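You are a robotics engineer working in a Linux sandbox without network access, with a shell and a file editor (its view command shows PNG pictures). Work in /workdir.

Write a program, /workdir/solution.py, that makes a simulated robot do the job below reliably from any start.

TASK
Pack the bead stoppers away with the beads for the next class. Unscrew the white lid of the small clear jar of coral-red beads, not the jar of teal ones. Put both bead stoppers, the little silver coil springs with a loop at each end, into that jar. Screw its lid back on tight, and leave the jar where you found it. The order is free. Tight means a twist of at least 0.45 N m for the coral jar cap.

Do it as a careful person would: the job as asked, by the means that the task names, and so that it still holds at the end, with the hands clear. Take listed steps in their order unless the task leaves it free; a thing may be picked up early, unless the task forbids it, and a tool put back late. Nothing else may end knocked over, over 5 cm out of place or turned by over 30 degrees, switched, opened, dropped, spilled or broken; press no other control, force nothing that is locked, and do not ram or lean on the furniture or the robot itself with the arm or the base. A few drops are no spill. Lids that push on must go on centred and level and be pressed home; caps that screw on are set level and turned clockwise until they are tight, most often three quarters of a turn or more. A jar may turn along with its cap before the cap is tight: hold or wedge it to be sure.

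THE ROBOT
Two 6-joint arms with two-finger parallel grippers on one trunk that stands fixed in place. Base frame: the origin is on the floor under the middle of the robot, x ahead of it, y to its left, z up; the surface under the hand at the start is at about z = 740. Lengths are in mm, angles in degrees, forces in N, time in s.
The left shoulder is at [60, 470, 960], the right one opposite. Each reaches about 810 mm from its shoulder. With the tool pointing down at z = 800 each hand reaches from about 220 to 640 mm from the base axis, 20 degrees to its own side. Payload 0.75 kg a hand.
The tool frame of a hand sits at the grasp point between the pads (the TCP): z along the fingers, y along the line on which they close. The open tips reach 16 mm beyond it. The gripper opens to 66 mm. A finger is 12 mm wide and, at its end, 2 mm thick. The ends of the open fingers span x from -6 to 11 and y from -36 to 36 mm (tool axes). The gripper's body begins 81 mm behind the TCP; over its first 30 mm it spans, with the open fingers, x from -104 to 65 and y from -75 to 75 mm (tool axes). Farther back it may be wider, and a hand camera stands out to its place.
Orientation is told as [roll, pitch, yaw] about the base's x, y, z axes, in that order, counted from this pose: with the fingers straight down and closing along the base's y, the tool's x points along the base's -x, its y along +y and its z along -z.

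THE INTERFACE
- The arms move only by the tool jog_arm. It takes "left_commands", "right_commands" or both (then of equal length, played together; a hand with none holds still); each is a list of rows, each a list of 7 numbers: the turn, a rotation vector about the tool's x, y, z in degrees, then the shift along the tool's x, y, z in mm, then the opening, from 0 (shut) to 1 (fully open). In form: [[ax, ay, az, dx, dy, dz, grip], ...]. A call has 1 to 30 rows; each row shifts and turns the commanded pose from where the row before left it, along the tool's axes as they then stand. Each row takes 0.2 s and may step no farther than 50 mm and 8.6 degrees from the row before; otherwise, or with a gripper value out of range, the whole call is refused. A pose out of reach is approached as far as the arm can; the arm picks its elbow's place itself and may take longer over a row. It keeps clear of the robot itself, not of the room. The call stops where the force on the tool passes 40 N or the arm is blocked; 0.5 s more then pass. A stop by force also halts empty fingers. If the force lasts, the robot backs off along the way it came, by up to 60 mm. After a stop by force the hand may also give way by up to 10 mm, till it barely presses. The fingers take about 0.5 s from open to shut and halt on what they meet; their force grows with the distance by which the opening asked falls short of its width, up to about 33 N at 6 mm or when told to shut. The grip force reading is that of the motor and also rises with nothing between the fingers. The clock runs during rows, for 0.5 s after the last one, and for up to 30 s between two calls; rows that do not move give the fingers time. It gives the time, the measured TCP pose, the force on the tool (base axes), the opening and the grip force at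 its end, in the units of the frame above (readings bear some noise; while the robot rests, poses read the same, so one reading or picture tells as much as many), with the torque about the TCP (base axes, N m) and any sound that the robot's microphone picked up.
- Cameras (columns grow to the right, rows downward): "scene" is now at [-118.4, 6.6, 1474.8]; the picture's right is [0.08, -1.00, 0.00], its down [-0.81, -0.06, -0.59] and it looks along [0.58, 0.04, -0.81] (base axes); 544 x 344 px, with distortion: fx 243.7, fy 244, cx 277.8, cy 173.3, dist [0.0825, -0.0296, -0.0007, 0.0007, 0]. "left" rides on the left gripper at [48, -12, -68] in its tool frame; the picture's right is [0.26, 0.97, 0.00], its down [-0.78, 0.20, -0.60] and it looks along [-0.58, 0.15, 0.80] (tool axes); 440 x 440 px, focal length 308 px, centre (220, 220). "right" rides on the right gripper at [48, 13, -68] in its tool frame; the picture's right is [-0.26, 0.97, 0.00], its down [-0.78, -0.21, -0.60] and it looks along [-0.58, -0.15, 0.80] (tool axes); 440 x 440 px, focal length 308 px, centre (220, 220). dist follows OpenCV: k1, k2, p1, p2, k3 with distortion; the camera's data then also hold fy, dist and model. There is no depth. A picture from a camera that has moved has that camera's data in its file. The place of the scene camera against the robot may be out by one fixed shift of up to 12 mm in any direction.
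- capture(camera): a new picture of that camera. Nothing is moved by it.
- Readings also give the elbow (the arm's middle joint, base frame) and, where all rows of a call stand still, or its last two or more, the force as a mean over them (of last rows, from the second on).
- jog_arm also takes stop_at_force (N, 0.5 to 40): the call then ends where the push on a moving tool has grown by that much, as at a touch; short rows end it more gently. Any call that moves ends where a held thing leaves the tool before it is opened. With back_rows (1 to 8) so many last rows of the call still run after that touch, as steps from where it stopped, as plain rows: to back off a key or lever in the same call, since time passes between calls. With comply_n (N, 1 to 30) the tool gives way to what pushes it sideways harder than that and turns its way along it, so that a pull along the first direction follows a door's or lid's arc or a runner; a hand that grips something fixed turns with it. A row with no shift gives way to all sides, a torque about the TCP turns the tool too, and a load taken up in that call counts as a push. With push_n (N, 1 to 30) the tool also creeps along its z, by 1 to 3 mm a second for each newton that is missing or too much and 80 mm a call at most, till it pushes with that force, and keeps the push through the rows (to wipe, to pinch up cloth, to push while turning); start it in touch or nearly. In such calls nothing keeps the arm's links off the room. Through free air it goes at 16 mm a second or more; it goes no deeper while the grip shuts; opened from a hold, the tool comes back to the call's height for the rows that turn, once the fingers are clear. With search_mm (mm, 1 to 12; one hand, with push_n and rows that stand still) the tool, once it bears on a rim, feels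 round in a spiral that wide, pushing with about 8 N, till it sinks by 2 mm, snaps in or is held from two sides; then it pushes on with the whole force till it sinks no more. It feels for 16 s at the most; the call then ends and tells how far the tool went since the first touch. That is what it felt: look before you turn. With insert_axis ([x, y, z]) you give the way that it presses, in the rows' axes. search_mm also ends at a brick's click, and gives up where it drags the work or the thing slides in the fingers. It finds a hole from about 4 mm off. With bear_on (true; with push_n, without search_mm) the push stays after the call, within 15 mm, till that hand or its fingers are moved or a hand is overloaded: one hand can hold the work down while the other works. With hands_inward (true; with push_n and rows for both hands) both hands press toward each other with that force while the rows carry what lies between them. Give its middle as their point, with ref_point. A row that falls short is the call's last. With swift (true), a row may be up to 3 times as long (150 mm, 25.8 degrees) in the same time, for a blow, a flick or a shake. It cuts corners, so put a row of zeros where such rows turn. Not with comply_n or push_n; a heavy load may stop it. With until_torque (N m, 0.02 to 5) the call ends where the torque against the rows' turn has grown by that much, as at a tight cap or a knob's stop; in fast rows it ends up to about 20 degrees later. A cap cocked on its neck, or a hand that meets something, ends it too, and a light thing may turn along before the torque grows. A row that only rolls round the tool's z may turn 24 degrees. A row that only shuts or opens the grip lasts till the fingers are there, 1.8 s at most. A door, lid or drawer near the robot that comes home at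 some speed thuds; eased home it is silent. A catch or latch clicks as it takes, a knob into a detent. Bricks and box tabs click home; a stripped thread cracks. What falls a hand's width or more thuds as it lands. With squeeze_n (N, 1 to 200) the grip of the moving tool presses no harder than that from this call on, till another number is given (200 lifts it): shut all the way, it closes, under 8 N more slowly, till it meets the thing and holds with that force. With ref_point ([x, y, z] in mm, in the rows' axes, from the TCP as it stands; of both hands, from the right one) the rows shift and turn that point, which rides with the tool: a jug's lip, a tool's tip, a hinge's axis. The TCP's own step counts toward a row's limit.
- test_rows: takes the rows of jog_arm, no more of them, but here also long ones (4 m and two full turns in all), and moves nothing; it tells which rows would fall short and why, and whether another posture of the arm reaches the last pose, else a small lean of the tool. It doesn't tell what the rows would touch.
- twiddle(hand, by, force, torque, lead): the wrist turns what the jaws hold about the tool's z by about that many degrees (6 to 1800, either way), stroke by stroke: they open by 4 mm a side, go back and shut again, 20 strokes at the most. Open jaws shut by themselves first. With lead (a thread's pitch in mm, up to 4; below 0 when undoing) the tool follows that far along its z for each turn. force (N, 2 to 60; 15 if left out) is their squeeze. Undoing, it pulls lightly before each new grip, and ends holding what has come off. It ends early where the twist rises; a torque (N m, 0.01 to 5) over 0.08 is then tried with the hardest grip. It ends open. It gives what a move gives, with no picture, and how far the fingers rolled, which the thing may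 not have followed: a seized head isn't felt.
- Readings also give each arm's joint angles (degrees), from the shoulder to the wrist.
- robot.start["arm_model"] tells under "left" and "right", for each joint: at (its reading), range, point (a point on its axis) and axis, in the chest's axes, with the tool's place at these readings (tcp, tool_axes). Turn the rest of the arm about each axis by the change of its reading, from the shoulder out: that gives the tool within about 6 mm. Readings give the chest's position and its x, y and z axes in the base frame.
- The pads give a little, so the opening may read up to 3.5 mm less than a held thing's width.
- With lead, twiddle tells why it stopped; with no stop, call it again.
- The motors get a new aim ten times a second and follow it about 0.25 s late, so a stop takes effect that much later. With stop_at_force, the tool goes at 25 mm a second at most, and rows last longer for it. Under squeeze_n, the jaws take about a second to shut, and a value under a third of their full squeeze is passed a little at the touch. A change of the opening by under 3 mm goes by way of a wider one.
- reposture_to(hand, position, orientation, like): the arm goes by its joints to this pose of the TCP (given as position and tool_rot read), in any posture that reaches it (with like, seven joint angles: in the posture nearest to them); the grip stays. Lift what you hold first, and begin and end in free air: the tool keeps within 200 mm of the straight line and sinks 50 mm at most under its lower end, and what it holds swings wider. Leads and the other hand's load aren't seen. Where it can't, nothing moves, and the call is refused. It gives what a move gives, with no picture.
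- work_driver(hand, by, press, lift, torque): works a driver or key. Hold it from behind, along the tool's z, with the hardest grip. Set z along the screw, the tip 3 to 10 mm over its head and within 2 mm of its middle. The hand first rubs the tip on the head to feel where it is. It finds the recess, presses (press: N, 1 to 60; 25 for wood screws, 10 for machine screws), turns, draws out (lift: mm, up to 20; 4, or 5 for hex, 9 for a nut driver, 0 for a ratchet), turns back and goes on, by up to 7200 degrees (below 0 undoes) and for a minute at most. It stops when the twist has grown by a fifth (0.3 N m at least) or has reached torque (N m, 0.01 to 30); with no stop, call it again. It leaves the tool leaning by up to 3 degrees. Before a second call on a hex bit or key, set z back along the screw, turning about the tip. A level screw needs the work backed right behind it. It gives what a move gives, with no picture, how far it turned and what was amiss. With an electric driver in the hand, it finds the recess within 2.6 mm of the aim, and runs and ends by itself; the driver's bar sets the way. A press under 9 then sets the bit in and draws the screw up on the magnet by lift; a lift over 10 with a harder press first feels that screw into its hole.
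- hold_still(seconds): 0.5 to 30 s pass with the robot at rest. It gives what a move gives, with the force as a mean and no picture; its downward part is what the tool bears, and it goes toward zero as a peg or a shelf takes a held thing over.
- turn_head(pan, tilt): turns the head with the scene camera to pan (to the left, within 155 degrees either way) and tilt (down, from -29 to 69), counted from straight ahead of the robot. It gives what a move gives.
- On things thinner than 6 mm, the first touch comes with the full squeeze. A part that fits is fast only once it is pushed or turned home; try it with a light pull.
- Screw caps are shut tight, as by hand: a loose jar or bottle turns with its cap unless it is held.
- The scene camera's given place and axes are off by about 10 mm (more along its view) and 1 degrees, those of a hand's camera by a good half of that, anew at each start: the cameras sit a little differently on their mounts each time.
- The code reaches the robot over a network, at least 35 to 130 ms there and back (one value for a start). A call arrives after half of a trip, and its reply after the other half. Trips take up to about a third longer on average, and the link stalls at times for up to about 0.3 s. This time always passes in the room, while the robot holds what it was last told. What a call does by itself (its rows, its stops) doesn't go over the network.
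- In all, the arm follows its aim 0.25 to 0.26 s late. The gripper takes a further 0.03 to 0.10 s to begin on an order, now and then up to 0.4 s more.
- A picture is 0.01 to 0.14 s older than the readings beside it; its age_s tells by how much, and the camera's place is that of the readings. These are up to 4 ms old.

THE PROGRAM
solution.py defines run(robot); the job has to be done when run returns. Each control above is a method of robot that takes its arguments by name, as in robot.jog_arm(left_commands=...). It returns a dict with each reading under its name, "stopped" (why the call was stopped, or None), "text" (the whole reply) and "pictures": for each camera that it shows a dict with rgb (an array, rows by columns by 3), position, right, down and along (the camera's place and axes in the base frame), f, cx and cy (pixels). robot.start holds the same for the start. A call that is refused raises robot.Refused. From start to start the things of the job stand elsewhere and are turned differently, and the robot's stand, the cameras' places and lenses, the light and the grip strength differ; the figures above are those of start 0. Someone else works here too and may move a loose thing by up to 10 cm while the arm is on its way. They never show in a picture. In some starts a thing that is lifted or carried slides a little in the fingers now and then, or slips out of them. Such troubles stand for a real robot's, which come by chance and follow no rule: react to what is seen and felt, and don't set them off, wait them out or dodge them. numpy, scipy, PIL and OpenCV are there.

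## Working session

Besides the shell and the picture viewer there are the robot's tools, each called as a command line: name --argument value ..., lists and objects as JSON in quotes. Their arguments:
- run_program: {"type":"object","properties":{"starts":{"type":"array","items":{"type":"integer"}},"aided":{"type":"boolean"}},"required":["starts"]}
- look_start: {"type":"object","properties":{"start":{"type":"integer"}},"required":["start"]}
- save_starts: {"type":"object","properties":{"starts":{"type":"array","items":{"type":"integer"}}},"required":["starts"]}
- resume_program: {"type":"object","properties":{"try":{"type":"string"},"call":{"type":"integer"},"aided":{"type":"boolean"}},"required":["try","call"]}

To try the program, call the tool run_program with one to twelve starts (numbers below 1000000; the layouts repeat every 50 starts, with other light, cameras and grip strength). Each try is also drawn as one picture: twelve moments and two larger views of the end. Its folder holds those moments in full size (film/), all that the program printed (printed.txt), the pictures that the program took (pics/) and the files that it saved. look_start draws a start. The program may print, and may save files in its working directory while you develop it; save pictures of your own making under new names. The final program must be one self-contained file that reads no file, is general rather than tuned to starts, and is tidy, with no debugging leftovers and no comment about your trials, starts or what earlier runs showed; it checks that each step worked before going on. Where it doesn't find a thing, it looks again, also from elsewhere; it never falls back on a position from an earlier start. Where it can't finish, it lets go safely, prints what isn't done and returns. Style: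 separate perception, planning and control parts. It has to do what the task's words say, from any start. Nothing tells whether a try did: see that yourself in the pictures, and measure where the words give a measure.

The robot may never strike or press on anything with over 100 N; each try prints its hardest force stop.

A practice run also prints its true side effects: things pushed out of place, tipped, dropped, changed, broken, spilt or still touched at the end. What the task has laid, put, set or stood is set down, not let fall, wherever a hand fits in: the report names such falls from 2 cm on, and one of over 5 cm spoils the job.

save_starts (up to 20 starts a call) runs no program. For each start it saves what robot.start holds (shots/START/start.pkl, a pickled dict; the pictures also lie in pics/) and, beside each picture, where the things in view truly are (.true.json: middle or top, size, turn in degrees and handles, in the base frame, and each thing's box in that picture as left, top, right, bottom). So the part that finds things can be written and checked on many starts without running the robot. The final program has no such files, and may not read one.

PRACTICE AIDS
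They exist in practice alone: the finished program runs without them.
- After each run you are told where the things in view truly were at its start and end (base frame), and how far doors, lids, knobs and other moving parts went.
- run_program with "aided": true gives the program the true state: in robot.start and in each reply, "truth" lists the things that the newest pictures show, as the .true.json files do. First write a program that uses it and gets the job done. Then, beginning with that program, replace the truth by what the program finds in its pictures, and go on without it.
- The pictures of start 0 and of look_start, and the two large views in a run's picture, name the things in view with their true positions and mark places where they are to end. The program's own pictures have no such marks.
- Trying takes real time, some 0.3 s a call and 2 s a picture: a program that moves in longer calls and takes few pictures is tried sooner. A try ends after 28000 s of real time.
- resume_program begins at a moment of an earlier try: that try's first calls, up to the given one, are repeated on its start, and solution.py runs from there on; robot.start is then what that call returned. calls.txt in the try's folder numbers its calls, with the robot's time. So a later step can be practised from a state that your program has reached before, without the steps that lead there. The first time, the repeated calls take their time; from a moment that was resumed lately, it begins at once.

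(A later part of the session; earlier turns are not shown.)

```bash
cd /workdir; ls; ls runs; cat build.sh; wc -l src/*.py dev/*.py
```

```text
__pycache__
build.sh
dev
lay.py
pics
runs
shots
solution.py
src
start0
004_start0
005_start0
005_start8
006_start0
006_start58
007_start0
008_start0
008_start8
009_start3
009_start8
010_start0
011_start1
011_start2
011_start8
#!/bin/sh
cd /workdir; cat src/10_head.py src/20_perception.py src/25_stoppers.py src/30_planning.py src/40_control.py "$@" > solution.py; python3 -m py_compile solution.py && wc -l solution.py
   158 src/10_head.py
   295 src/20_perception.py
    93 src/25_stoppers.py
   102 src/30_planning.py
   188 src/40_control.py
   452 src/50_task.py
    14 dev/crops.py
    25 dev/dbg.py
    41 dev/exp1.py
    99 dev/exp2.py
    25 dev/exp3.py
    24 dev/exp4.py
    30 dev/fingerfit.py
    61 dev/fingerfit2.py
    20 dev/lib.py
    15 dev/mont.py
    31 dev/pnp.py
    54 dev/probe_lib.py
     5 dev/t1.py
    10 dev/t2.py
    10 dev/t3.py
    10 dev/t4.py
    13 dev/t5.py
     9 dev/t6.py
    13 dev/t_bead.py
    28 dev/t_cap.py
    17 dev/t_cap2.py
    19 dev/t_cap3.py
    13 dev/t_plan.py
    13 dev/t_st.py
    23 dev/t_st2.py
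    21 dev/t_st3.py
    10 dev/t_st4.py
    41 dev/trace.py
    10 dev/vw.py
  1992 total
```

```bash
cd /workdir; cat src/10_head.py src/20_perception.py
```

```text
"""Put the two bead stoppers into the jar of coral beads and screw its lid back on.

The left hand holds the jar from the side while the right hand turns the lid from above. The right hand keeps the lid
while the left one fetches the stoppers. Lengths are in mm, angles in degrees.
"""
import itertools

import cv2
import numpy as np
from scipy.ndimage import map_coordinates
from scipy.optimize import least_squares
from scipy.spatial.transform import Rotation

# The things of the job
TABLE_Z = 740.0
LID_RADIUS, LID_HEIGHT, LID_BEVEL = 28.5, 11.4, 0.6
JAR_RADIUS, JAR_HEIGHT, MOUTH_RADIUS = 28.0, 72.0, 22.5
RIM_OVER_LID = 2.5                      # heights on the jar count from the middle of the closed lid
BEADS_RADIUS, BEADS_UNDER_LID = 24.5, 53.0
COIL_LENGTH, COIL_RADIUS = 13.5, 4.7
LOOP_ALONG, LOOP_ACROSS, LOOP_RADII = 12.15, 3.3, (5.45, 7.6)

# The gripper, in its tool frame
FULL_OPENING = 66.0
TIP_Z = 16.0
TIP_NEAR_X, TIP_FAR_X, TIP_THICKNESS = 7.5, -2.25, 2.25
NEAR_SLOPE, FAR_SLOPE, OUTER_SLOPE, INNER_SLOPE = 0.214, 0.342, 0.407, 0.091
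PAD_X = (TIP_NEAR_X + TIP_FAR_X) / 2

UP = np.array([0.0, 0.0, 1.0])
FINGERS_DOWN = np.diag([-1.0, 1.0, -1.0])


class Failure(Exception):
    """A step of the job could not be done."""


# ---------------------------------------------------------------------------------------------------------------------
# Geometry
# ---------------------------------------------------------------------------------------------------------------------

def unit(v):
    return v / np.linalg.norm(v, axis=-1, keepdims=True)


def turn(rotation_vector):
    return Rotation.from_rotvec(rotation_vector, degrees=True).as_matrix()


def turn_vector(matrix):
    return Rotation.from_matrix(matrix).as_rotvec(degrees=True)


def attitude(roll, pitch, yaw):
    return Rotation.from_euler("xyz", [roll, pitch, yaw], degrees=True).as_matrix() @ FINGERS_DOWN


def angle_between(a, b):
    return np.degrees(np.arctan2(np.linalg.norm(np.cross(a, b)), np.dot(a, b)))


def turn_onto(a, b):
    """The smallest rotation that takes direction a to direction b."""
    normal = np.cross(a, b)
    return turn(normal / (np.linalg.norm(normal) + 1e-12) * angle_between(a, b))


def bearing(v):
    return np.degrees(np.arctan2(v[1], v[0]))


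def wrapped(angle, period=360.0):
    return (angle + period / 2) % period - period / 2


class Pose:
    """A place p and axes R (as columns)."""

    def __init__(self, p, R):
        self.p, self.R = np.array(p, float), np.array(R, float)

    def __matmul__(self, other):
        return Pose(self.outward(other.p), self.R @ other.R)

    def inverse(self):
        return Pose(-self.R.T @ self.p, self.R.T)

    def outward(self, points):
        return np.asarray(points, float) @ self.R.T + self.p

    def inward(self, points):
        return (np.asarray(points, float) - self.p) @ self.R

    def shifted(self, shift):
        return Pose(self.p + shift, self.R)

    def advanced(self, distance):
        return self.shifted(self.R[:, 2] * distance)

    def rolled(self, angle):
        return Pose(self.p, self.R @ turn(UP * angle))

    @classmethod
    def placing(cls, local_point, target, R):
        """The pose with axes R that has its local_point at target."""
        return cls(target - R @ np.asarray(local_point, float), R)


class Kinematics:
    """Forward and inverse kinematics of one arm, from the robot's own description."""

    TURN_WEIGHT = 3.0                   # mm that count as much as one degree

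    def __init__(self, start, side):
        model = start["arm_model"][side]
        chest = Pose(start["chest position"], np.array(start["chest axes"]).T)
        self.moving = [i for i, (low, high) in enumerate(model["range"]) if high > low]
        self.zero = np.array(model["at"])[self.moving]
        self.limits = np.array(model["range"])[self.moving]
        self.points = chest.outward(np.array(model["point"])[self.moving])
        self.axes = unit(np.array(model["axis"])[self.moving] @ chest.R.T)
        self.tool = chest @ Pose(model["tcp"], turn(turn_vector(np.array(model["tool_axes"]).T)))
        self.shoulder, elbow, wrist = self.points[[1, 2, 4]]
        self.arm_length = np.linalg.norm(elbow - self.shoulder) + np.linalg.norm(wrist - elbow)
        self.hand_length = np.linalg.norm(self.tool.p - wrist)

    def forward(self, joints):
        return self._pose_and_jacobian(joints)[0]

    def _pose_and_jacobian(self, joints):
        link, points, axes = Pose(np.zeros(3), np.eye(3)), [], []
        for point, axis, R in zip(self.points, self.axes, turn(self.axes * (joints - self.zero)[:, None])):
            points.append(link.outward(point))
            axes.append(link.R @ axis)
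            link = link @ Pose(point - R @ point, R)
        pose, axes = link @ self.tool, np.array(axes)
        return pose, np.vstack([np.radians(np.cross(axes, pose.p - np.array(points))).T, self.TURN_WEIGHT * axes.T])

    def inverse(self, target, seed):
        """The joint angles for target that are nearest to seed."""
        joints = np.array(seed, float)
        for _ in range(80):
            pose, jacobian = self._pose_and_jacobian(joints)
            error = np.r_[target.p - pose.p, self.TURN_WEIGHT * turn_vector(target.R @ pose.R.T)]
            step = jacobian.T @ np.linalg.solve(jacobian @ jacobian.T + 0.05 * np.eye(6), error)
            joints += step * min(1.0, 12 / (np.abs(step).max() + 1e-9))
            if np.abs(error).max() < 0.02:
                break
        return joints

    def posture(self, target):
        """The joint angles for target with the elbow up and the forearm unrolled."""
        waist = self.zero[0] + self.axes[0][2] * wrapped(
            bearing(target.p - self.shoulder) - bearing(self.points[4] - self.shoulder))
        seeds = ([waist, 35, 90, 0, wrist, roll] for wrist, roll in itertools.product((60, -50), (0, 110, -110)))
        found = [self.inverse(target, seed) for seed in seeds]
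        found = [np.r_[q[:3], wrapped(q[3:])] for q in found]
        return min(found, key=lambda q: abs(q[3]) + 20 * np.linalg.norm(self.forward(q).p - target.p) + 500 * (q[2] < 12))


# ---------------------------------------------------------------------------------------------------------------------
# Perception
# ---------------------------------------------------------------------------------------------------------------------

def stated_camera(picture):
    return Pose(picture["position"], turn(turn_vector(np.array([picture[k] for k in ("right", "down", "along")]).T)))


class View:
    """A picture with its camera's pose and, for a hand camera, the tool's pose and opening."""

    def __init__(self, picture, camera, tool=None, opening=None):
        self.rgb = np.asarray(picture["rgb"], np.float32)
        self.camera, self.tool, self.opening = camera, tool, opening
        self.focal = np.array([picture["f"], picture.get("fy", picture["f"])])
        self.centre = np.array([picture["cx"], picture["cy"]]) - 0.5
        self.distortion = picture.get("dist")
        self.size = np.array(self.rgb.shape[1::-1])

    def project(self, points):
        local = self.camera.inward(points)
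        return self.centre + self.focal * local[..., :2] / np.maximum(local[..., 2:], 1.0)

    def ray(self, pixel):
        plane = (np.asarray(pixel, float) - self.centre) / self.focal
        if self.distortion is not None:
            plane = cv2.undistortPoints(plane.reshape(1, 1, 2), np.eye(3), np.asarray(self.distortion)).ravel()
        return self.camera.R @ np.r_[plane, 1.0]

    def at_height(self, pixel, z):
        ray = self.ray(pixel)
        return self.camera.p + ray * (z - self.camera.p[2]) / min(ray[2], -1e-6)

    def depth(self, point):
        return self.camera.inward(point)[2]

    def clear_mask(self, margin=4):
        """True at the pixels that are off the picture's border and not covered by the own fingers."""
        hidden = np.ones(self.rgb.shape[:2], np.uint8)
        hidden[1:-1, 1:-1] = 0
        if self.tool is not None:
            for side in (-1, 1):
                corners = self.project(self.tool.outward(finger_corners(self.opening, side)))
                cv2.fillConvexPoly(hidden, cv2.convexHull(np.clip(corners, -9000, 9000).round().astype(np.int32)), 1)
        return cv2.dilate(hidden, np.ones((2 * margin + 1,) * 2, np.uint8)) == 0


def sample(image, pixels):
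    """The image's values at (column, row) places, interpolated."""
    if image.ndim == 3:
        return np.stack([sample(image[..., c], pixels) for c in range(image.shape[2])], -1)
    return map_coordinates(image, [pixels[..., 1], pixels[..., 0]], order=1, mode="constant")


def blurred(image, sigma):
    return cv2.GaussianBlur(image.astype(np.float32), (0, 0), sigma)


def locate_edges(image, pixels, normals, reach):
    """The strongest edge within reach along each normal, and its step across two pixels."""
    offsets = np.arange(-reach - 1, reach + 1.01, 0.25)
    profile = sample(image, pixels[:, None] + offsets[None, :, None] * normals[:, None])
    step = profile[:, 8:] - profile[:, :-8]
    step = np.linalg.norm(step, axis=2) if image.ndim == 3 else step
    offsets = offsets[4:-4]
    peak = (step * (1 - 0.3 * (offsets / reach) ** 2)).argmax(1)
    strength = step[np.arange(len(peak)), peak]
    weight = np.clip(step - 0.7 * strength[:, None], 0, None) * (np.abs(offsets - offsets[peak, None]) < 2)
    return pixels + normals * ((weight @ offsets) / (weight.sum(1) + 1e-9))[:, None], strength


# --- The hand cameras' mounts ----------------------------------------------------------------------------------------

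def finger_section(opening, side, back):
    """Corners of a finger's cross-section, that far back from its tip: near outer, near inner, far inner, far outer."""
    near, far = TIP_NEAR_X + NEAR_SLOPE * back, TIP_FAR_X - FAR_SLOPE * back
    inner, outer = opening / 2 + INNER_SLOPE * back, opening / 2 + TIP_THICKNESS + OUTER_SLOPE * back
    z = TIP_Z - back
    return np.array([[near, side * outer, z], [near, side * inner, z], [far, side * inner, z], [far, side * outer, z]])


def finger_corners(opening, side):
    return np.vstack([finger_section(opening, side, back) for back in (0, 62)])


def finger_outline(opening, count):
    """Points along the three outline edges of each fingertip, and the side of the finger of each edge."""
    along = np.linspace(0.12, 0.88, count)[:, None]
    edges, sides = [], []
    for side in (-1, 1):
        tip, middle, base = (finger_section(opening, side, back) for back in (0, 22, 35))
        for a, b in ((middle[0], tip[0]), (tip[1], tip[2]), (tip[2], base[2])):
            edges.append(a + along * (b - a))
            sides.append(side)
    return np.array(edges), np.array(sides)


def calibrate_mount(picture, stated_mount, opening):
    """The camera's pose in the tool frame, fitted to the outline of the open fingers; None if they don't show."""
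    view = View(picture, stated_mount)
    grey = view.rgb.mean(2)
    edges, sides = finger_outline(opening, 10)

    def mount(x):
        return Pose(stated_mount.p + x[:3], turn(x[3:]) @ stated_mount.R)

    def outline(x):
        view.camera = mount(x)
        pixels = view.project(edges)
        normals = unit(pixels[:, -1] - pixels[:, 0])[:, ::-1] * [-1, 1] * sides[:, None]
        return pixels.reshape(-1, 2), np.repeat(normals, edges.shape[1], 0)

    normals = outline(np.zeros(6))[1][::3]
    darkness = blurred(grey < 0.5 * np.percentile(grey, 75), 2.5)
    shifts = np.array(list(itertools.product(np.arange(-21, 22, 1.5), repeat=3)))
    pixels = view.project(edges.reshape(-1, 3)[::3] - shifts[:, None])
    contrast = sample(darkness, pixels - 4 * normals) - sample(darkness, pixels + 4 * normals)
    x = np.r_[shifts[contrast.mean(1).argmax()], 0, 0, 0]
    for reach in (9, 5, 3, 3):
        pixels, normals = outline(x)
        found, strength = locate_edges(grey, pixels, normals, reach)
        seen = (strength > 20) & np.all((pixels > 4) & (pixels < view.size - 5), 1)

        def misses(x):
            pixels, normals = outline(x)
            return ((pixels - found) * normals).sum(1)

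        x = least_squares(lambda x: np.r_[misses(x)[seen] / 0.3, x[:3] / 6, x[3:] / 0.4], x, loss="soft_l1").x
    return mount(x) if np.mean(seen & (np.abs(misses(x)) < 0.8)) > 0.75 else None


# --- The jar and its lid ---------------------------------------------------------------------------------------------

def coral_mask(view):
    rgb = blurred(view.rgb, 0.8)
    red, green, blue = np.log(rgb + 8).transpose(2, 0, 1)
    return (red - green - 0.9 * np.abs(green - blue) > 0.13) & (rgb[..., 0] > 40) & view.clear_mask(1)


def coral_patches(view, z):
    """The coral patches that have about the size of a jar's beads, as place at height z and pixels; likeliest first."""
    mask = cv2.morphologyEx(coral_mask(view).astype(np.uint8), cv2.MORPH_CLOSE, np.ones((5, 5), np.uint8))
    count, labels, stats, centres = cv2.connectedComponentsWithStats(mask)
    patches = []
    for label in range(1, count):
        area, point = stats[label, cv2.CC_STAT_AREA], view.at_height(centres[label], z)
        share = area * (view.depth(point) / view.focal[0]) ** 2 / (np.pi * JAR_RADIUS ** 2)
        if area >= 8 and 0.08 < share < 2.0 and view.ray(centres[label])[2] < -0.2:
            patches.append((abs(np.log(share / 0.7)), point, np.argwhere(labels == label)[:, ::-1]))
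    return [patch[1:] for patch in sorted(patches, key=lambda patch: patch[0])]


def ring(radius, count=48):
    angles = np.linspace(0, 2 * np.pi, count, endpoint=False)
    return radius * np.c_[np.cos(angles), np.sin(angles), np.zeros(count)]


def locate_beads(view, guess, spread):
    """The middle of the beads, at the guess's height, from the sides and the foot of their patch; None if unseen."""
    near = [patch for patch in coral_patches(view, guess[2]) if np.linalg.norm(patch[0] - guess) < spread]
    if not near:
        return None
    start, pixels = max(near, key=lambda patch: len(patch[1]))
    down = bearing(view.project(start - UP * 10) - view.project(start))
    angles = np.radians(down + np.arange(-100, 101, 10))
    directions = np.array([np.cos(angles), np.sin(angles)])
    column = np.vstack([ring(BEADS_RADIUS) + UP * height for height in (-9, 7)])

    def misses(shift):
        return (view.project(column + start + [*shift, 0]) @ directions).max(0) - (pixels @ directions).max(0)

    fit = least_squares(misses, [0, 0], loss="soft_l1")
    scatter = np.median(np.abs(fit.fun)) * view.depth(start) / view.focal[0]
    return start + [*fit.x, 0] if scatter < 3 else None


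def metal_area(view, beads):
    """How many square mm within the open jar are grey, unlike the beads and the wood behind them."""
    def covered(radius):
        hull = view.project(np.vstack([ring(radius) + beads + UP * height for height in (8, 40)]))
        mask = np.zeros(view.rgb.shape[:2], np.uint8)
        return cv2.fillConvexPoly(mask, cv2.convexHull(hull.round().astype(np.int32)), 1) > 0

    greyness = (view.rgb[..., 2] + 8) / (view.rgb[..., 0] + 8)
    clear = view.clear_mask()
    wood = np.median(greyness[covered(JAR_RADIUS + 30) & ~covered(JAR_RADIUS + 8) & clear])
    grey = covered(BEADS_RADIUS - 1) & clear & (greyness > wood + 0.5 * (1 - wood))
    return grey.sum() * (view.depth(beads + UP * 20) / view.focal[0]) ** 2


class Lid:
    """The lid's middle and its axis (out of its top), with the share of its outline that the picture confirmed."""

    def __init__(self, centre, axis=UP, support=0.0):
        self.centre, self.axis, self.support = np.array(centre, float), unit(np.array(axis, float)), support

    def rims(self):
        circle = ring(1.0, 120) @ turn_onto(UP, self.axis).T
        top = LID_HEIGHT / 2
        profile = ((LID_RADIUS, -top), (LID_RADIUS, top - LID_BEVEL), (LID_RADIUS - LID_BEVEL, top))
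        return np.vstack([self.centre + radius * circle + height * self.axis for radius, height in profile])

    def outline(self, view, count=90):
        """Evenly spread pixels along the lid's silhouette, and their outward normals."""
        hull = cv2.convexHull(view.project(self.rims()).astype(np.float32))[:, 0].astype(float)
        hull = np.vstack([hull, hull[:1]])
        length = np.r_[0, np.cumsum(np.linalg.norm(np.diff(hull, axis=0), axis=1))]
        spots = (np.arange(count) + 0.5) * length[-1] / count
        pixels = np.c_[np.interp(spots, length, hull[:, 0]), np.interp(spots, length, hull[:, 1])]
        normals = unit(np.diff(hull, axis=0)[np.searchsorted(length, spots) - 1])[:, ::-1] * [1, -1]
        return pixels, normals * np.sign(((pixels - pixels.mean(0)) * normals).sum(1, keepdims=True))

    def seen_from(self, pose):
        return Lid(pose.inward(self.centre), pose.R.T @ self.axis, self.support)

    def carried_by(self, pose):
        return Lid(pose.outward(self.centre), pose.R @ self.axis, self.support)


def search_lid(view, guess, spread):
    """For each distance, the place within spread of the guess where the lid's silhouette meets the most edges; the
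    best first."""
    depth = view.depth(guess.centre)
    radius = int(min(spread * view.focal[0] / depth, 200)) + 2
    smooth = blurred(view.rgb, 1.5)
    across, down = (cv2.Sobel(smooth, cv2.CV_32F, dx, 1 - dx) / 8 for dx in (1, 0))
    clear = view.clear_mask() & (smooth.min(2) > 40)
    directions = np.arange(12) * np.pi / 12
    pad = 2 * radius + 2
    maps = []
    for a in directions:
        normal = np.linalg.norm(np.cos(a) * across + np.sin(a) * down, axis=2)
        tangent = np.linalg.norm(np.cos(a) * down - np.sin(a) * across, axis=2)
        maps.append(np.pad(np.where(clear, np.clip((normal - tangent) / 7, -0.2, 1), 0.25), pad, constant_values=0.2))
    middle = view.project(guess.centre)
    places = []
    step = max(0.01, 1.5 * depth / (LID_RADIUS * view.focal[0]))
    for scale in np.exp(np.arange(-1, 1.001, step * depth / spread) * spread / depth):
        pixels, normals = Lid(view.camera.p + (guess.centre - view.camera.p) * scale, guess.axis).outline(view, 60)
        bins = np.round(np.arctan2(normals[:, 1], normals[:, 0]) / np.pi * 12).astype(int) % 12
        votes = np.zeros((2 * radius + 1,) * 2, np.float32)
        corners = np.clip(pixels.round(), -radius - 1, view.size + radius).astype(int) + pad - radius
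        for (column, row), k in zip(corners, bins):
            votes += maps[k][row:row + 2 * radius + 1, column:column + 2 * radius + 1]
        shift = np.array(np.unravel_index(votes.argmax(), votes.shape)[::-1]) - radius
        places.append((votes.max(), view.camera.p + view.ray(middle + shift) * depth * scale))
    return [Lid(centre, guess.axis) for _, centre in sorted(places, key=lambda place: -place[0])]


def refine_lid(view, guess, tilt_spread):
    """The lid's pose fitted to the edges near the guess's silhouette."""
    clear = view.clear_mask().astype(np.float32)
    sideways = turn_onto(UP, guess.axis)[:, :2]

    def lid(x):
        return Lid(guess.centre + x[:3], turn(sideways @ x[3:]) @ guess.axis)

    x = np.zeros(5)
    for reach in (6, 4, 3, 2):
        pixels, normals = lid(x).outline(view)
        found, strength = locate_edges(view.rgb, pixels, normals, reach)
        visible = sample(clear, pixels) > 0.9
        seen = visible & (strength > 10)
        if seen.sum() < 20:
            return Lid(guess.centre, guess.axis)

        def misses(x):
            return (view.project(lid(x).rims()) @ normals.T).max(0) - (found * normals).sum(1)

        x = least_squares(lambda x: np.r_[misses(x)[seen] / (0.12 * reach), x[:3] / 30, x[3:] / tilt_spread], x,
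                          loss="cauchy").x
    fitted = lid(x)
    fitted.support = np.sum(seen & (np.abs(misses(x)) < 0.9)) / max(visible.sum(), 45)
    return fitted


def is_white(view, lid):
    """Whether what lies within the lid's silhouette is pale and nearly colourless."""
    pixels, _ = lid.outline(view, 30)
    inner = np.vstack([pixels.mean(0) + share * (pixels - pixels.mean(0)) for share in (0.5, 0.85)])
    colours = sample(view.rgb, inner[sample(view.clear_mask().astype(np.float32), inner) > 0.9])
    return len(colours) > 10 and np.percentile(colours.min(1) / (colours.max(1) + 1), 80) > 0.68


def find_lid(view, guess, spread, tilt_spread=5.0):
    """The white lid within spread of the guess, or None."""
    if view.depth(guess.centre) < 40:
        return None
    if spread > 15:
        guess, spread = search_lid(view, guess, spread)[0], 8
    fits = [refine_lid(view, start, tilt_spread) for start in search_lid(view, guess, spread)[:3] + [guess]]
    lid = refine_lid(view, max(fits, key=lambda fit: fit.support), tilt_spread)
    return lid if lid.support > 0.6 and is_white(view, lid) else None
```

```bash
cd /workdir; cat src/25_stoppers.py src/30_planning.py
```

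```text
# --- The stoppers ----------------------------------------------------------------------------------------------------

class Stopper:
    """The middle of a stopper's coil, the bearing of its axis and how well the picture fits a stopper."""

    def __init__(self, centre, heading, score):
        self.centre, self.heading, self.score = np.array(centre, float), heading, score


def stopper_filters(heading, pitch, size):
    """Filters at pitch mm a pixel: for each half of the coil, for each loop and for the bare table around them."""
    half = int(25 * size / pitch)
    rows, columns = np.mgrid[-half:half + 1, -half:half + 1] * pitch / size
    c, s = np.cos(np.radians(heading)), np.sin(np.radians(heading))
    along, across = c * columns + s * rows, c * rows - s * columns

    def mean_over(weight):
        return (weight / weight.sum()).astype(np.float32)

    def soft(distance):
        return np.clip(0.5 - distance / pitch, 0, 1)

    off_coil = np.maximum(np.abs(along) - COIL_LENGTH / 2, np.abs(across) - COIL_RADIUS)
    off_wire = np.mean(LOOP_RADII) * np.abs(
        np.hypot((np.abs(along) - LOOP_ALONG) / LOOP_RADII[0], (across - LOOP_ACROSS) / LOOP_RADII[1]) - 1)
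    beside_coil = mean_over(soft(np.abs(off_coil - 2.6) - 1.6))
    coils, loops = [], []
    for end in (-1, 1):
        beyond = (off_coil > 1.5) & (end * along > 0)
        coils.append(mean_over(soft(off_coil + 0.4) * soft(-end * along)) - beside_coil)
        loops.append(mean_over(np.exp(-(off_wire / 0.9) ** 2) * beyond) - mean_over(soft(np.abs(off_wire - 2.8) - 0.9) * beyond))
    return coils, loops, mean_over((off_coil > 4) & (off_wire > 3) & (np.hypot(along / 25, (across - 2) / 18) < 1))


class TopView:
    """A square of a level plane as seen from above: how dark and how metallic each spot is against the wood."""

    def __init__(self, view, centre, half_width, pitch):
        steps = np.arange(-half_width, half_width + pitch / 2, pitch)
        self.points = centre + np.stack([*np.meshgrid(steps, steps), np.zeros((len(steps),) * 2)], -1)
        self.pitch = pitch
        pixels = view.project(self.points).astype(np.float32)
        clear = cv2.remap(view.clear_mask(2).astype(np.uint8), pixels, None, cv2.INTER_NEAREST) > 0
        clear &= view.camera.inward(self.points)[..., 2] > 30
        rgb = cv2.remap(view.rgb, pixels, None, cv2.INTER_LINEAR, borderMode=cv2.BORDER_REPLICATE)
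        rgb[~clear] = np.median(rgb[clear], 0) if clear.any() else 0
        wood = cv2.medianBlur(rgb.astype(np.uint8), 2 * int(14 / pitch) + 1).astype(np.float32) + 5
        ratio = (rgb + 5) / wood
        self.dark = np.clip(1 - ratio[..., 0], -0.1, 0.7) * clear
        self.metal = np.clip(ratio[..., 2] - ratio[..., 0], -0.05, 0.4) * clear
        self.clutter = np.where(clear, np.clip(np.abs(self.dark) + np.abs(self.metal) - 0.08, 0, 0.4), 0.2)
        self.on_wood = clear & (wood[..., 0] > 1.08 * wood[..., 2])

    def score(self, heading, size=1.0, alone=False):
        """How well each spot fits a stopper at that heading; with alone, one that has bare table all around it."""
        coils, loops, around = stopper_filters(heading, self.pitch, size)
        coil = np.minimum(*[cv2.filter2D(self.dark, -1, half) for half in coils])
        loop = np.minimum(*[cv2.filter2D(self.metal, -1, wire) for wire in loops])
        score = np.sqrt(np.clip(coil, 0, None) * np.clip(loop + 0.01, 0, None))
        return (score - 1.5 * cv2.filter2D(self.clutter, -1, around) if alone else score) * self.on_wood


def find_stoppers(view, centre, half_width, least_score, alone=True):
    """The stoppers that lie in a square about centre, at its height; the clearest first."""
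    top = TopView(view, centre, half_width + 25, 1.0 if half_width > 70 else 0.6)
    headings = np.arange(0, 360, 15)
    scores = np.array([top.score(heading, alone=alone) for heading in headings])
    best, found = scores.max(0) * (np.abs(top.points - centre).max(2) <= half_width), []
    while best.max() > least_score:
        spot = np.unravel_index(best.argmax(), best.shape)
        found.append(Stopper(top.points[spot], headings[scores[(slice(None), *spot)].argmax()], best[spot]))
        best[np.linalg.norm(top.points - top.points[spot], axis=2) < 20] = 0
    return found


def track_stopper(view, guess, spread):
    """The stopper near the guess in a close picture, with its distance taken from its size; None if it isn't there."""
    found = find_stoppers(view, guess.centre, spread, 0.07, alone=False)
    if not found:
        return None
    top = TopView(view, found[0].centre, 34, 0.4)
    near = np.linalg.norm(top.points - found[0].centre, axis=2) < 5

    def fit(heading, size):
        score = top.score(heading, size) * near
        return score.max(), heading, size, top.points[np.unravel_index(score.argmax(), score.shape)]

    score, heading, size, point = fit(found[0].heading, 1.0)
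    for sizes, turns in ((np.arange(0.86, 1.15, 0.04), (-9, 0, 9)), (np.arange(0.97, 1.035, 0.01), (-3, 0, 3))):
        score, heading, size, point = max((fit(heading + a, size * b) for a in turns for b in sizes), key=lambda f: f[0])
    return Stopper(view.camera.p + (point - view.camera.p) / size, heading, score) if score > 0.11 else None


# ---------------------------------------------------------------------------------------------------------------------
# Planning
# ---------------------------------------------------------------------------------------------------------------------

JAR_IN_HAND = np.array([PAD_X, 0.0, 9.0])       # where the held point of each thing lies in the tool frame
LID_IN_HAND = np.array([0.0, 0.0, 9.3])
COIL_IN_HAND = np.array([PAD_X, 0.0, TIP_Z - COIL_RADIUS])
HOLD_UNDER_LID, HOLD_PITCH = 41.0, 5.0
LONGEST_SHIFT = 22.0                            # the jar stands safely this far off the middle of its block
ROLL_RANGE = 163.0


def reaches(kinematics, pose, least_bend=50.0):
    """Whether the arm gets there clear of its stops and with the elbow bent enough to move finely."""
    joints = kinematics.posture(pose)
    within = np.all((joints > kinematics.limits[:, 0] + 1.5) & (joints < kinematics.limits[:, 1] - 1.5))
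    return within and joints[2] > least_bend and np.linalg.norm(kinematics.forward(joints).p - pose.p) < 1


def facing(kinematics, point, pitch):
    """Tool axes with the fingers pointing from the shoulder toward point, that many degrees below level."""
    return attitude(0, pitch - 90, bearing(point - kinematics.shoulder))


def outward(kinematics, point):
    return unit((point - kinematics.shoulder) * [1, 1, 0])


def plan_view(kinematics, mount, point, distance):
    """A pose from which the camera sees point from that distance, clear of the fingers and as steeply as it can."""
    ahead = mount.outward(distance * unit(np.array([0.0, -0.25, 1.0])))
    poses = (Pose.placing(ahead, point, facing(kinematics, point, pitch)) for pitch in range(110, 35, -5))
    return next((pose for pose in poses if reaches(kinematics, pose)), None)


def plan_survey(kinematics, centre, radii, spacing):
    """Points of the table on arcs about the shoulder, the nearest to centre first."""
    points = [kinematics.shoulder * [1, 1, 0] + UP * centre[2] + turn(UP * angle)[:, 0] * radius for radius in radii
              for angle in bearing(centre - kinematics.shoulder) + np.degrees(np.arange(-1, 2) * spacing / radius)]
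    return sorted(points, key=lambda point: np.linalg.norm(point - centre))


def plan_jar_grip(kinematics, lid_centre):
    """The hand around the jar's wall, from the side."""
    return Pose.placing(JAR_IN_HAND, lid_centre - UP * HOLD_UNDER_LID, facing(kinematics, lid_centre, HOLD_PITCH))


def plan_jar_shift(kinematics, lid_centre, lean):
    """The least shift of the jar that lets this arm hold it, as a vector."""
    for distance in np.arange(0, LONGEST_SHIFT + 1, 2.0):
        shift = -distance * outward(kinematics, lid_centre)
        grip = plan_jar_grip(kinematics, lid_centre + shift)
        if reaches(kinematics, Pose(grip.p, lean.T @ grip.R), least_bend=40):
            break
    return shift


def plan_lid_grip(hand, lid, in_hand=Lid(LID_IN_HAND, -UP)):
    """The pose, rolled as the hand is now, that brings in_hand (in the tool frame) onto lid."""
    return Pose.placing(in_hand.centre, lid.centre, turn_onto(hand.R @ in_hand.axis, lid.axis) @ hand.R)


def plan_pick(kinematics, stopper, like):
    """The fingers on both sides of the coil, as upright as the reach allows and rolled most like those axes."""
    axis = turn(UP * stopper.heading)[:, 0]
    for pitch in range(90, 47, -2):
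        along = facing(kinematics, stopper.centre, pitch)[:, 2]
        across = unit(np.cross(along, axis))
        across *= np.sign(across @ like[:, 1]) or 1.0
        pose = Pose.placing(COIL_IN_HAND, stopper.centre, np.c_[np.cross(across, along), across, along])
        if reaches(kinematics, pose):
            return pose
    return None


def stopper_points(stopper):
    """Points on the outside of the stopper's coil and loops."""
    c, s, zero = ring(1.0, 12).T
    parts = [np.c_[zero + end * COIL_LENGTH / 2, COIL_RADIUS * c, COIL_RADIUS * s] for end in (-1, 1)]
    parts += [np.c_[end * LOOP_ALONG + LOOP_RADII[0] * c, LOOP_ACROSS + LOOP_RADII[1] * s, zero] for end in (-1, 1)]
    return Pose(stopper.centre, turn(UP * stopper.heading)).outward(np.vstack(parts))


def plan_release_axes(kinematics, mouth):
    """A slant at which the arm reaches over the jar's mouth and a stopper goes in end first."""
    for pitch in range(55, 19, -3):
        axes = facing(kinematics, mouth, pitch)
        if reaches(kinematics, Pose.placing(COIL_IN_HAND, mouth, axes)):
            break
    return axes


def plan_release(mouth, axes, load, opening):
    """The pose with the load (points in the tool frame) centred in the jar, as deep as the opened fingers can go."""
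    spread = load @ axes.T
    over_rim = Pose(mouth - (spread.min(0) + spread.max(0)) / 2, axes)
    fingers = np.vstack([finger_section(opening, side, back) for side in (-1, 1) for back in range(62)])
    fingers = over_rim.outward(fingers) - mouth
    over_wall = np.linalg.norm(fingers[:, :2], axis=1) > MOUTH_RADIUS - 2.0
    return over_rim.shifted(UP * (3.0 - fingers[over_wall, 2].min()))
```

```bash
cd /workdir; cat src/40_control.py; cat dev/dbg.py dev/trace.py
```

```text
# ---------------------------------------------------------------------------------------------------------------------
# Control
# ---------------------------------------------------------------------------------------------------------------------

class Rig:
    """The robot with its latest readings."""

    def __init__(self, robot):
        self.robot, self.reading = robot, dict(robot.start)

    def call(self, control, **arguments):
        reply = getattr(self.robot, control)(**arguments)
        self.reading.update({key: value for key, value in reply.items() if key != "pictures"})
        return reply

    def picture(self, camera):
        return self.call("capture", camera=camera)["pictures"][camera]

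    def scene_view(self):
        picture = self.picture("scene")
        return View(picture, stated_camera(picture))


class Arm:
    """One arm with its gripper and camera.

    Friction holds each joint still until its aim is far enough ahead of it. The arm learns that lead for both
    directions, adds it to every move and takes it back afterwards, so that the joints don't creep. The hand's true
    attitude differs from the one that is read; lean is the turn between the two, as last measured by the camera.
    """

    ROW_SHIFT, ROW_TURN, ROWS = 45.0, 8.0, 30
    END_MARGINS = np.outer([1.0, 0.4, 1.0, 1.0, 1.0, 6.0], [1, -1])
    LONGEST_LEAD = np.array([1.0, 3.0, 3.0, 2.0, 3.0, 2.0])

    def __init__(self, rig, side):
        self.rig, self.side = rig, side
        self.kinematics = Kinematics(rig.robot.start, side)
        self.lean, self.grip = np.eye(3), 1.0
        self.aim, self.idle_lead, self.band_scale = self.read_pose, np.zeros(6), np.ones(6)
        self.stated_mount = self.read_pose.inverse() @ stated_camera(rig.robot.start["pictures"][side])
        self.mount = None

    def read(self, name):
        return self.rig.reading[f"{self.side}_{name}"]

    @property
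    def read_pose(self):
        return Pose(self.read("position"), attitude(*self.read("tool_rot")))

    @property
    def pose(self):
        pose = self.read_pose
        return Pose(pose.p, self.lean @ pose.R)

    @property
    def joints(self):
        return self.kinematics.inverse(self.read_pose, np.array(self.read("joint angles"))[self.kinematics.moving])

    @property
    def opening(self):
        return self.read("opening")

    def as_read(self, pose):
        return Pose(pose.p, self.lean.T @ pose.R)

    def look(self):
        return View(self.rig.picture(self.side), self.pose @ self.mount, self.pose, self.opening)

    def level_by(self, lid):
        """Correct the hand's attitude by a lid that is known to be level; gives the lid in the corrected frame."""
        in_hand = lid.seen_from(self.pose)
        self.lean = turn_onto(lid.axis, UP) @ self.lean
        return in_hand.carried_by(self.pose)

    def _dead_band(self):
        reach = np.linalg.norm((self.pose.p - self.kinematics.shoulder)[:2])
        return np.array([0.1, 0.5 + 0.0012 * reach, 0.4, 0.28, 0.3, 0.15])

    def _rows(self, aims):
        """Rows through these aims, none of them longer than a row may be."""
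        rows = []
        for aim in aims:
            start, spin = self.aim, turn_vector(aim.R @ self.aim.R.T)
            count = int(max(np.linalg.norm(aim.p - start.p) / self.ROW_SHIFT, np.linalg.norm(spin) / self.ROW_TURN)) + 1
            for share in np.arange(1, count + 1) / count:
                following = Pose(start.p + share * (aim.p - start.p), turn(share * spin) @ start.R)
                step = self.aim.inverse() @ following
                rows.append([*turn_vector(step.R), *step.p, self.grip])
                self.aim = following
        return rows

    def play(self, rows, **options):
        """Run rows; gives the reason if they ended early."""
        for first in range(0, len(rows), self.ROWS):
            batch = np.array(rows[first:first + self.ROWS], float).tolist()
            reply = self.rig.call("jog_arm", **{f"{self.side}_commands": batch}, **options)
            stopped = reply["stopped"] or next((key for key in reply if "out of reach" in key), None)
            if stopped:
                self.aim = self.read_pose
                return stopped
        return None

    def _aim_at(self, joints):
        return self.kinematics.forward(np.clip(joints, *(self.kinematics.limits + self.END_MARGINS).T))

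    def _follow(self, path, pressing=False, **options):
        """Go through a list of joint angles, allowing for friction. Unless the move is to end pressing on something,
        relax afterwards and learn from where the joints come to rest."""
        band, start = self._dead_band(), self.joints
        aims, previous, way = [], start, np.zeros(6)
        for joints in path:
            way = np.clip(way + (joints - previous) / 0.08, -1, 1)
            aims.append(self._aim_at(joints + self.idle_lead + band * self.band_scale * way))
            previous = joints
        aims += [aims[-1]] * 2
        if pressing:
            return self.play(self._rows(aims), **options)
        stopped = self.play(self._rows(aims + [self._aim_at(previous + self.idle_lead)]), **options)
        if not stopped:
            short = np.where(np.abs(way) > 0.99, previous - self.joints, 0.0)
            widening = np.where(np.abs(previous - start) < 3, 0.4 * short * way, 0.0)
            scale = np.clip(self.band_scale + widening / band, 0.6, 1.6)
            lead = self.idle_lead + 0.9 * short - (scale - self.band_scale) * band * way
            self.band_scale, self.idle_lead = scale, np.clip(lead, -self.LONGEST_LEAD, self.LONGEST_LEAD)
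        return stopped

    def move(self, target, step=25.0, **options):
        """Move along a straight line, by step mm a row."""
        start, target = self.read_pose, self.as_read(target)
        spin = turn_vector(target.R @ start.R.T)
        count = int(max(np.linalg.norm(target.p - start.p) / step, np.linalg.norm(spin) / 6.5)) + 1
        path = [self.joints]
        for share in np.arange(1, count + 1) / count:
            waypoint = Pose(start.p + share * (target.p - start.p), turn(share * spin) @ start.R)
            path.append(self.kinematics.inverse(waypoint, path[-1]))
        return self._follow(path[1:], **options)

    def swing_joints(self, goal):
        """Move all joints evenly to goal; a stop on the way is tried once more."""
        for _ in range(2):
            start, here, there = self.joints, self.read_pose, self.kinematics.forward(goal)
            count = int(max(np.abs(goal - start).max() / 6, np.linalg.norm(there.p - here.p) / 28,
                            np.linalg.norm(turn_vector(there.R @ here.R.T)) / 6)) + 1
            if not self._follow([start + (goal - start) * share for share in np.arange(1, count + 1) / count]):
                return
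        raise Failure(f"the {self.side} arm is blocked")

    def swing(self, target):
        """Move by the joints into the arm's plain posture for target."""
        self.swing_joints(self.kinematics.posture(self.as_read(target)))

    def settle(self, target, within=1.2, step=25.0, tries=6):
        """Move straight to target and correct what is left; tells whether it came near."""
        stops = 0
        for _ in range(tries):
            miss = self.pose.inverse() @ target
            if stops > 1 or np.linalg.norm(miss.p) < within and np.linalg.norm(turn_vector(miss.R)) < 0.7 * within:
                break
            stops += bool(self.move(target, step))
        return np.linalg.norm(self.pose.p - target.p) < 2.5 * within

    def roll(self, angle, lead=0.0, pace=7.5, **options):
        """Turn the wrist about the tool's z, going along it by lead mm for each whole turn."""
        count = int(abs(angle) / pace) + 1
        step = Pose(UP * lead * angle / 360 / count, turn(UP * angle / count))
        for _ in range(count):
            self.aim = self.aim @ step
        return self.play([[0, 0, angle / count, *step.p, self.grip]] * count, **options)

    def set_grip(self, opening):
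        self.grip = float(np.clip(opening / FULL_OPENING, 0, 1))
        self.play([[0, 0, 0, 0, 0, 0, self.grip]] * 2)

    def calibrate_camera(self):
        """Find where the camera truly sits on the hand, trying other backgrounds if need be."""
        picture = self.rig.robot.start["pictures"][self.side]
        for roll in (25, -50, 75, -100, None):
            self.mount = calibrate_mount(picture, self.stated_mount, FULL_OPENING)
            if self.mount is not None:
                return
            if roll is not None:
                self.set_grip(FULL_OPENING)
                self.roll(roll)
                picture = self.rig.picture(self.side)
        raise Failure(f"the {self.side} camera doesn't show its fingers")


import pickle as _pk, re as _re
np.set_printoptions(suppress=True, linewidth=220, precision=1)
LOG = []
def say(*a): print(*a)
def tr(rig, name): return [t for t in rig.reading.get('truth', []) if t['name'] == name]
def trs(rig):
    return ' '.join(f"{n[-7:]}{t['centre']}y{t['yaw']:.0f}t{t['tilt']}".replace('.0', '') for n in ('coral bead jar', 'coral jar cap', 'spring bead stopper') for t in tr(rig, n))
_look = Arm.look
def _logged_look(self):
    v = _look(self)
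    LOG.append(dict(side=self.side, rgb=v.rgb.astype(np.uint8), cam=(v.camera.p, v.camera.R), tool=(v.tool.p, v.tool.R), opening=v.opening,
                    f=v.focal[0], truth=self.rig.reading.get('truth'), time=self.rig.reading['time'], lean=self.lean))
    return v
Arm.look = _logged_look
def dump(): _pk.dump(LOG, open('views.pkl', 'wb'))
CALLS=[]
_call=Rig.call
def _logged_call(self,control,**a):
    r=_call(self,control,**a)
    if control!='capture': CALLS.append(dict(control=control,args=a,reply={k:v for k,v in r.items() if k not in('pictures','truth')}))
    return r
Rig.call=_logged_call
def dump(): _pk.dump(LOG, open('views.pkl', 'wb')); _pk.dump(CALLS, open('calls.pkl', 'wb'))


import functools as _ft, traceback as _tb
def _T(job): return f"{job.rig.reading['time']:.0f}"
def _short(r):
    if isinstance(r, Lid): return f"lid{r.centre} ax{r.axis[:2]*57.3} s{r.support:.2f}"
    if isinstance(r, Stopper): return f"st{r.centre} h{r.heading} s{r.score:.2f}"
    if isinstance(r, (tuple, list)): return ' '.join(_short(x) for x in r)
    if isinstance(r, np.ndarray): return str(r) if r.size <= 3 else f"mid{r[:24].mean(0)}"
    return f"{r:.1f}" if isinstance(r, (float, np.floating)) else str(r)
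_F = open('trace.txt', 'w')
def note(*a): print(*a, file=_F, flush=True)
def _wrap(name, fn):
    @_ft.wraps(fn)
    def w(self, *a, **k):
        r = fn(self, *a, **k)
        note(_T(self), name, '' if r is None else _short(r), f"op {self.left.opening}/{self.right.opening}", f"drift{self.drift}" if name == 'check_open_jar' else '',
             trs(self.rig) if name in ('check_open_jar', 'lid_over_seat', 'hold_closed_jar', 'pick_stopper') else '')
        return r
    return w
for _n, _f in list(vars(Job).items()):
    if callable(_f) and _n not in ('__init__', 'holds_stopper', 'jar_guesses', 'stoppers_in_sight', 'run', 'rise'): setattr(Job, _n, _wrap(_n, _f))
_settle = Arm.settle
def _s(self, target, within=1.2, *a, **k):
    t, n = self.rig.reading['time'], len(CALLS); r = _settle(self, target, within, *a, **k)
    note(f"   {self.side[0]} settle<{within} n{len(CALLS)-n} miss{self.pose.p-target.p} q{self.joints[1:3]}", '' if r else 'FAILED'); return r
Arm.settle = _s
_play = Arm.play
def _p(self, rows, **o):
    r = _play(self, rows, **o)
    if r: note(f"   !! {self.side} {self.rig.reading['time']} {r[:150]} F{self.read('ft_force')} T{self.read('ft_torque')} q{self.joints}")
    if len(rows) == 1 and rows[0][2]: note('   twist', self.read('ft_torque')[2], round(self.joints[5], 1))
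    return r
Arm.play = _p
_track = track_stopper
def track_stopper(view, guess, spread):
    r = _track(view, guess, spread); note('   track', _short(r), r and view.tool.inward(r.centre)); return r
_run = run
def run(robot):
    try: _run(robot)
    finally: dump()
```

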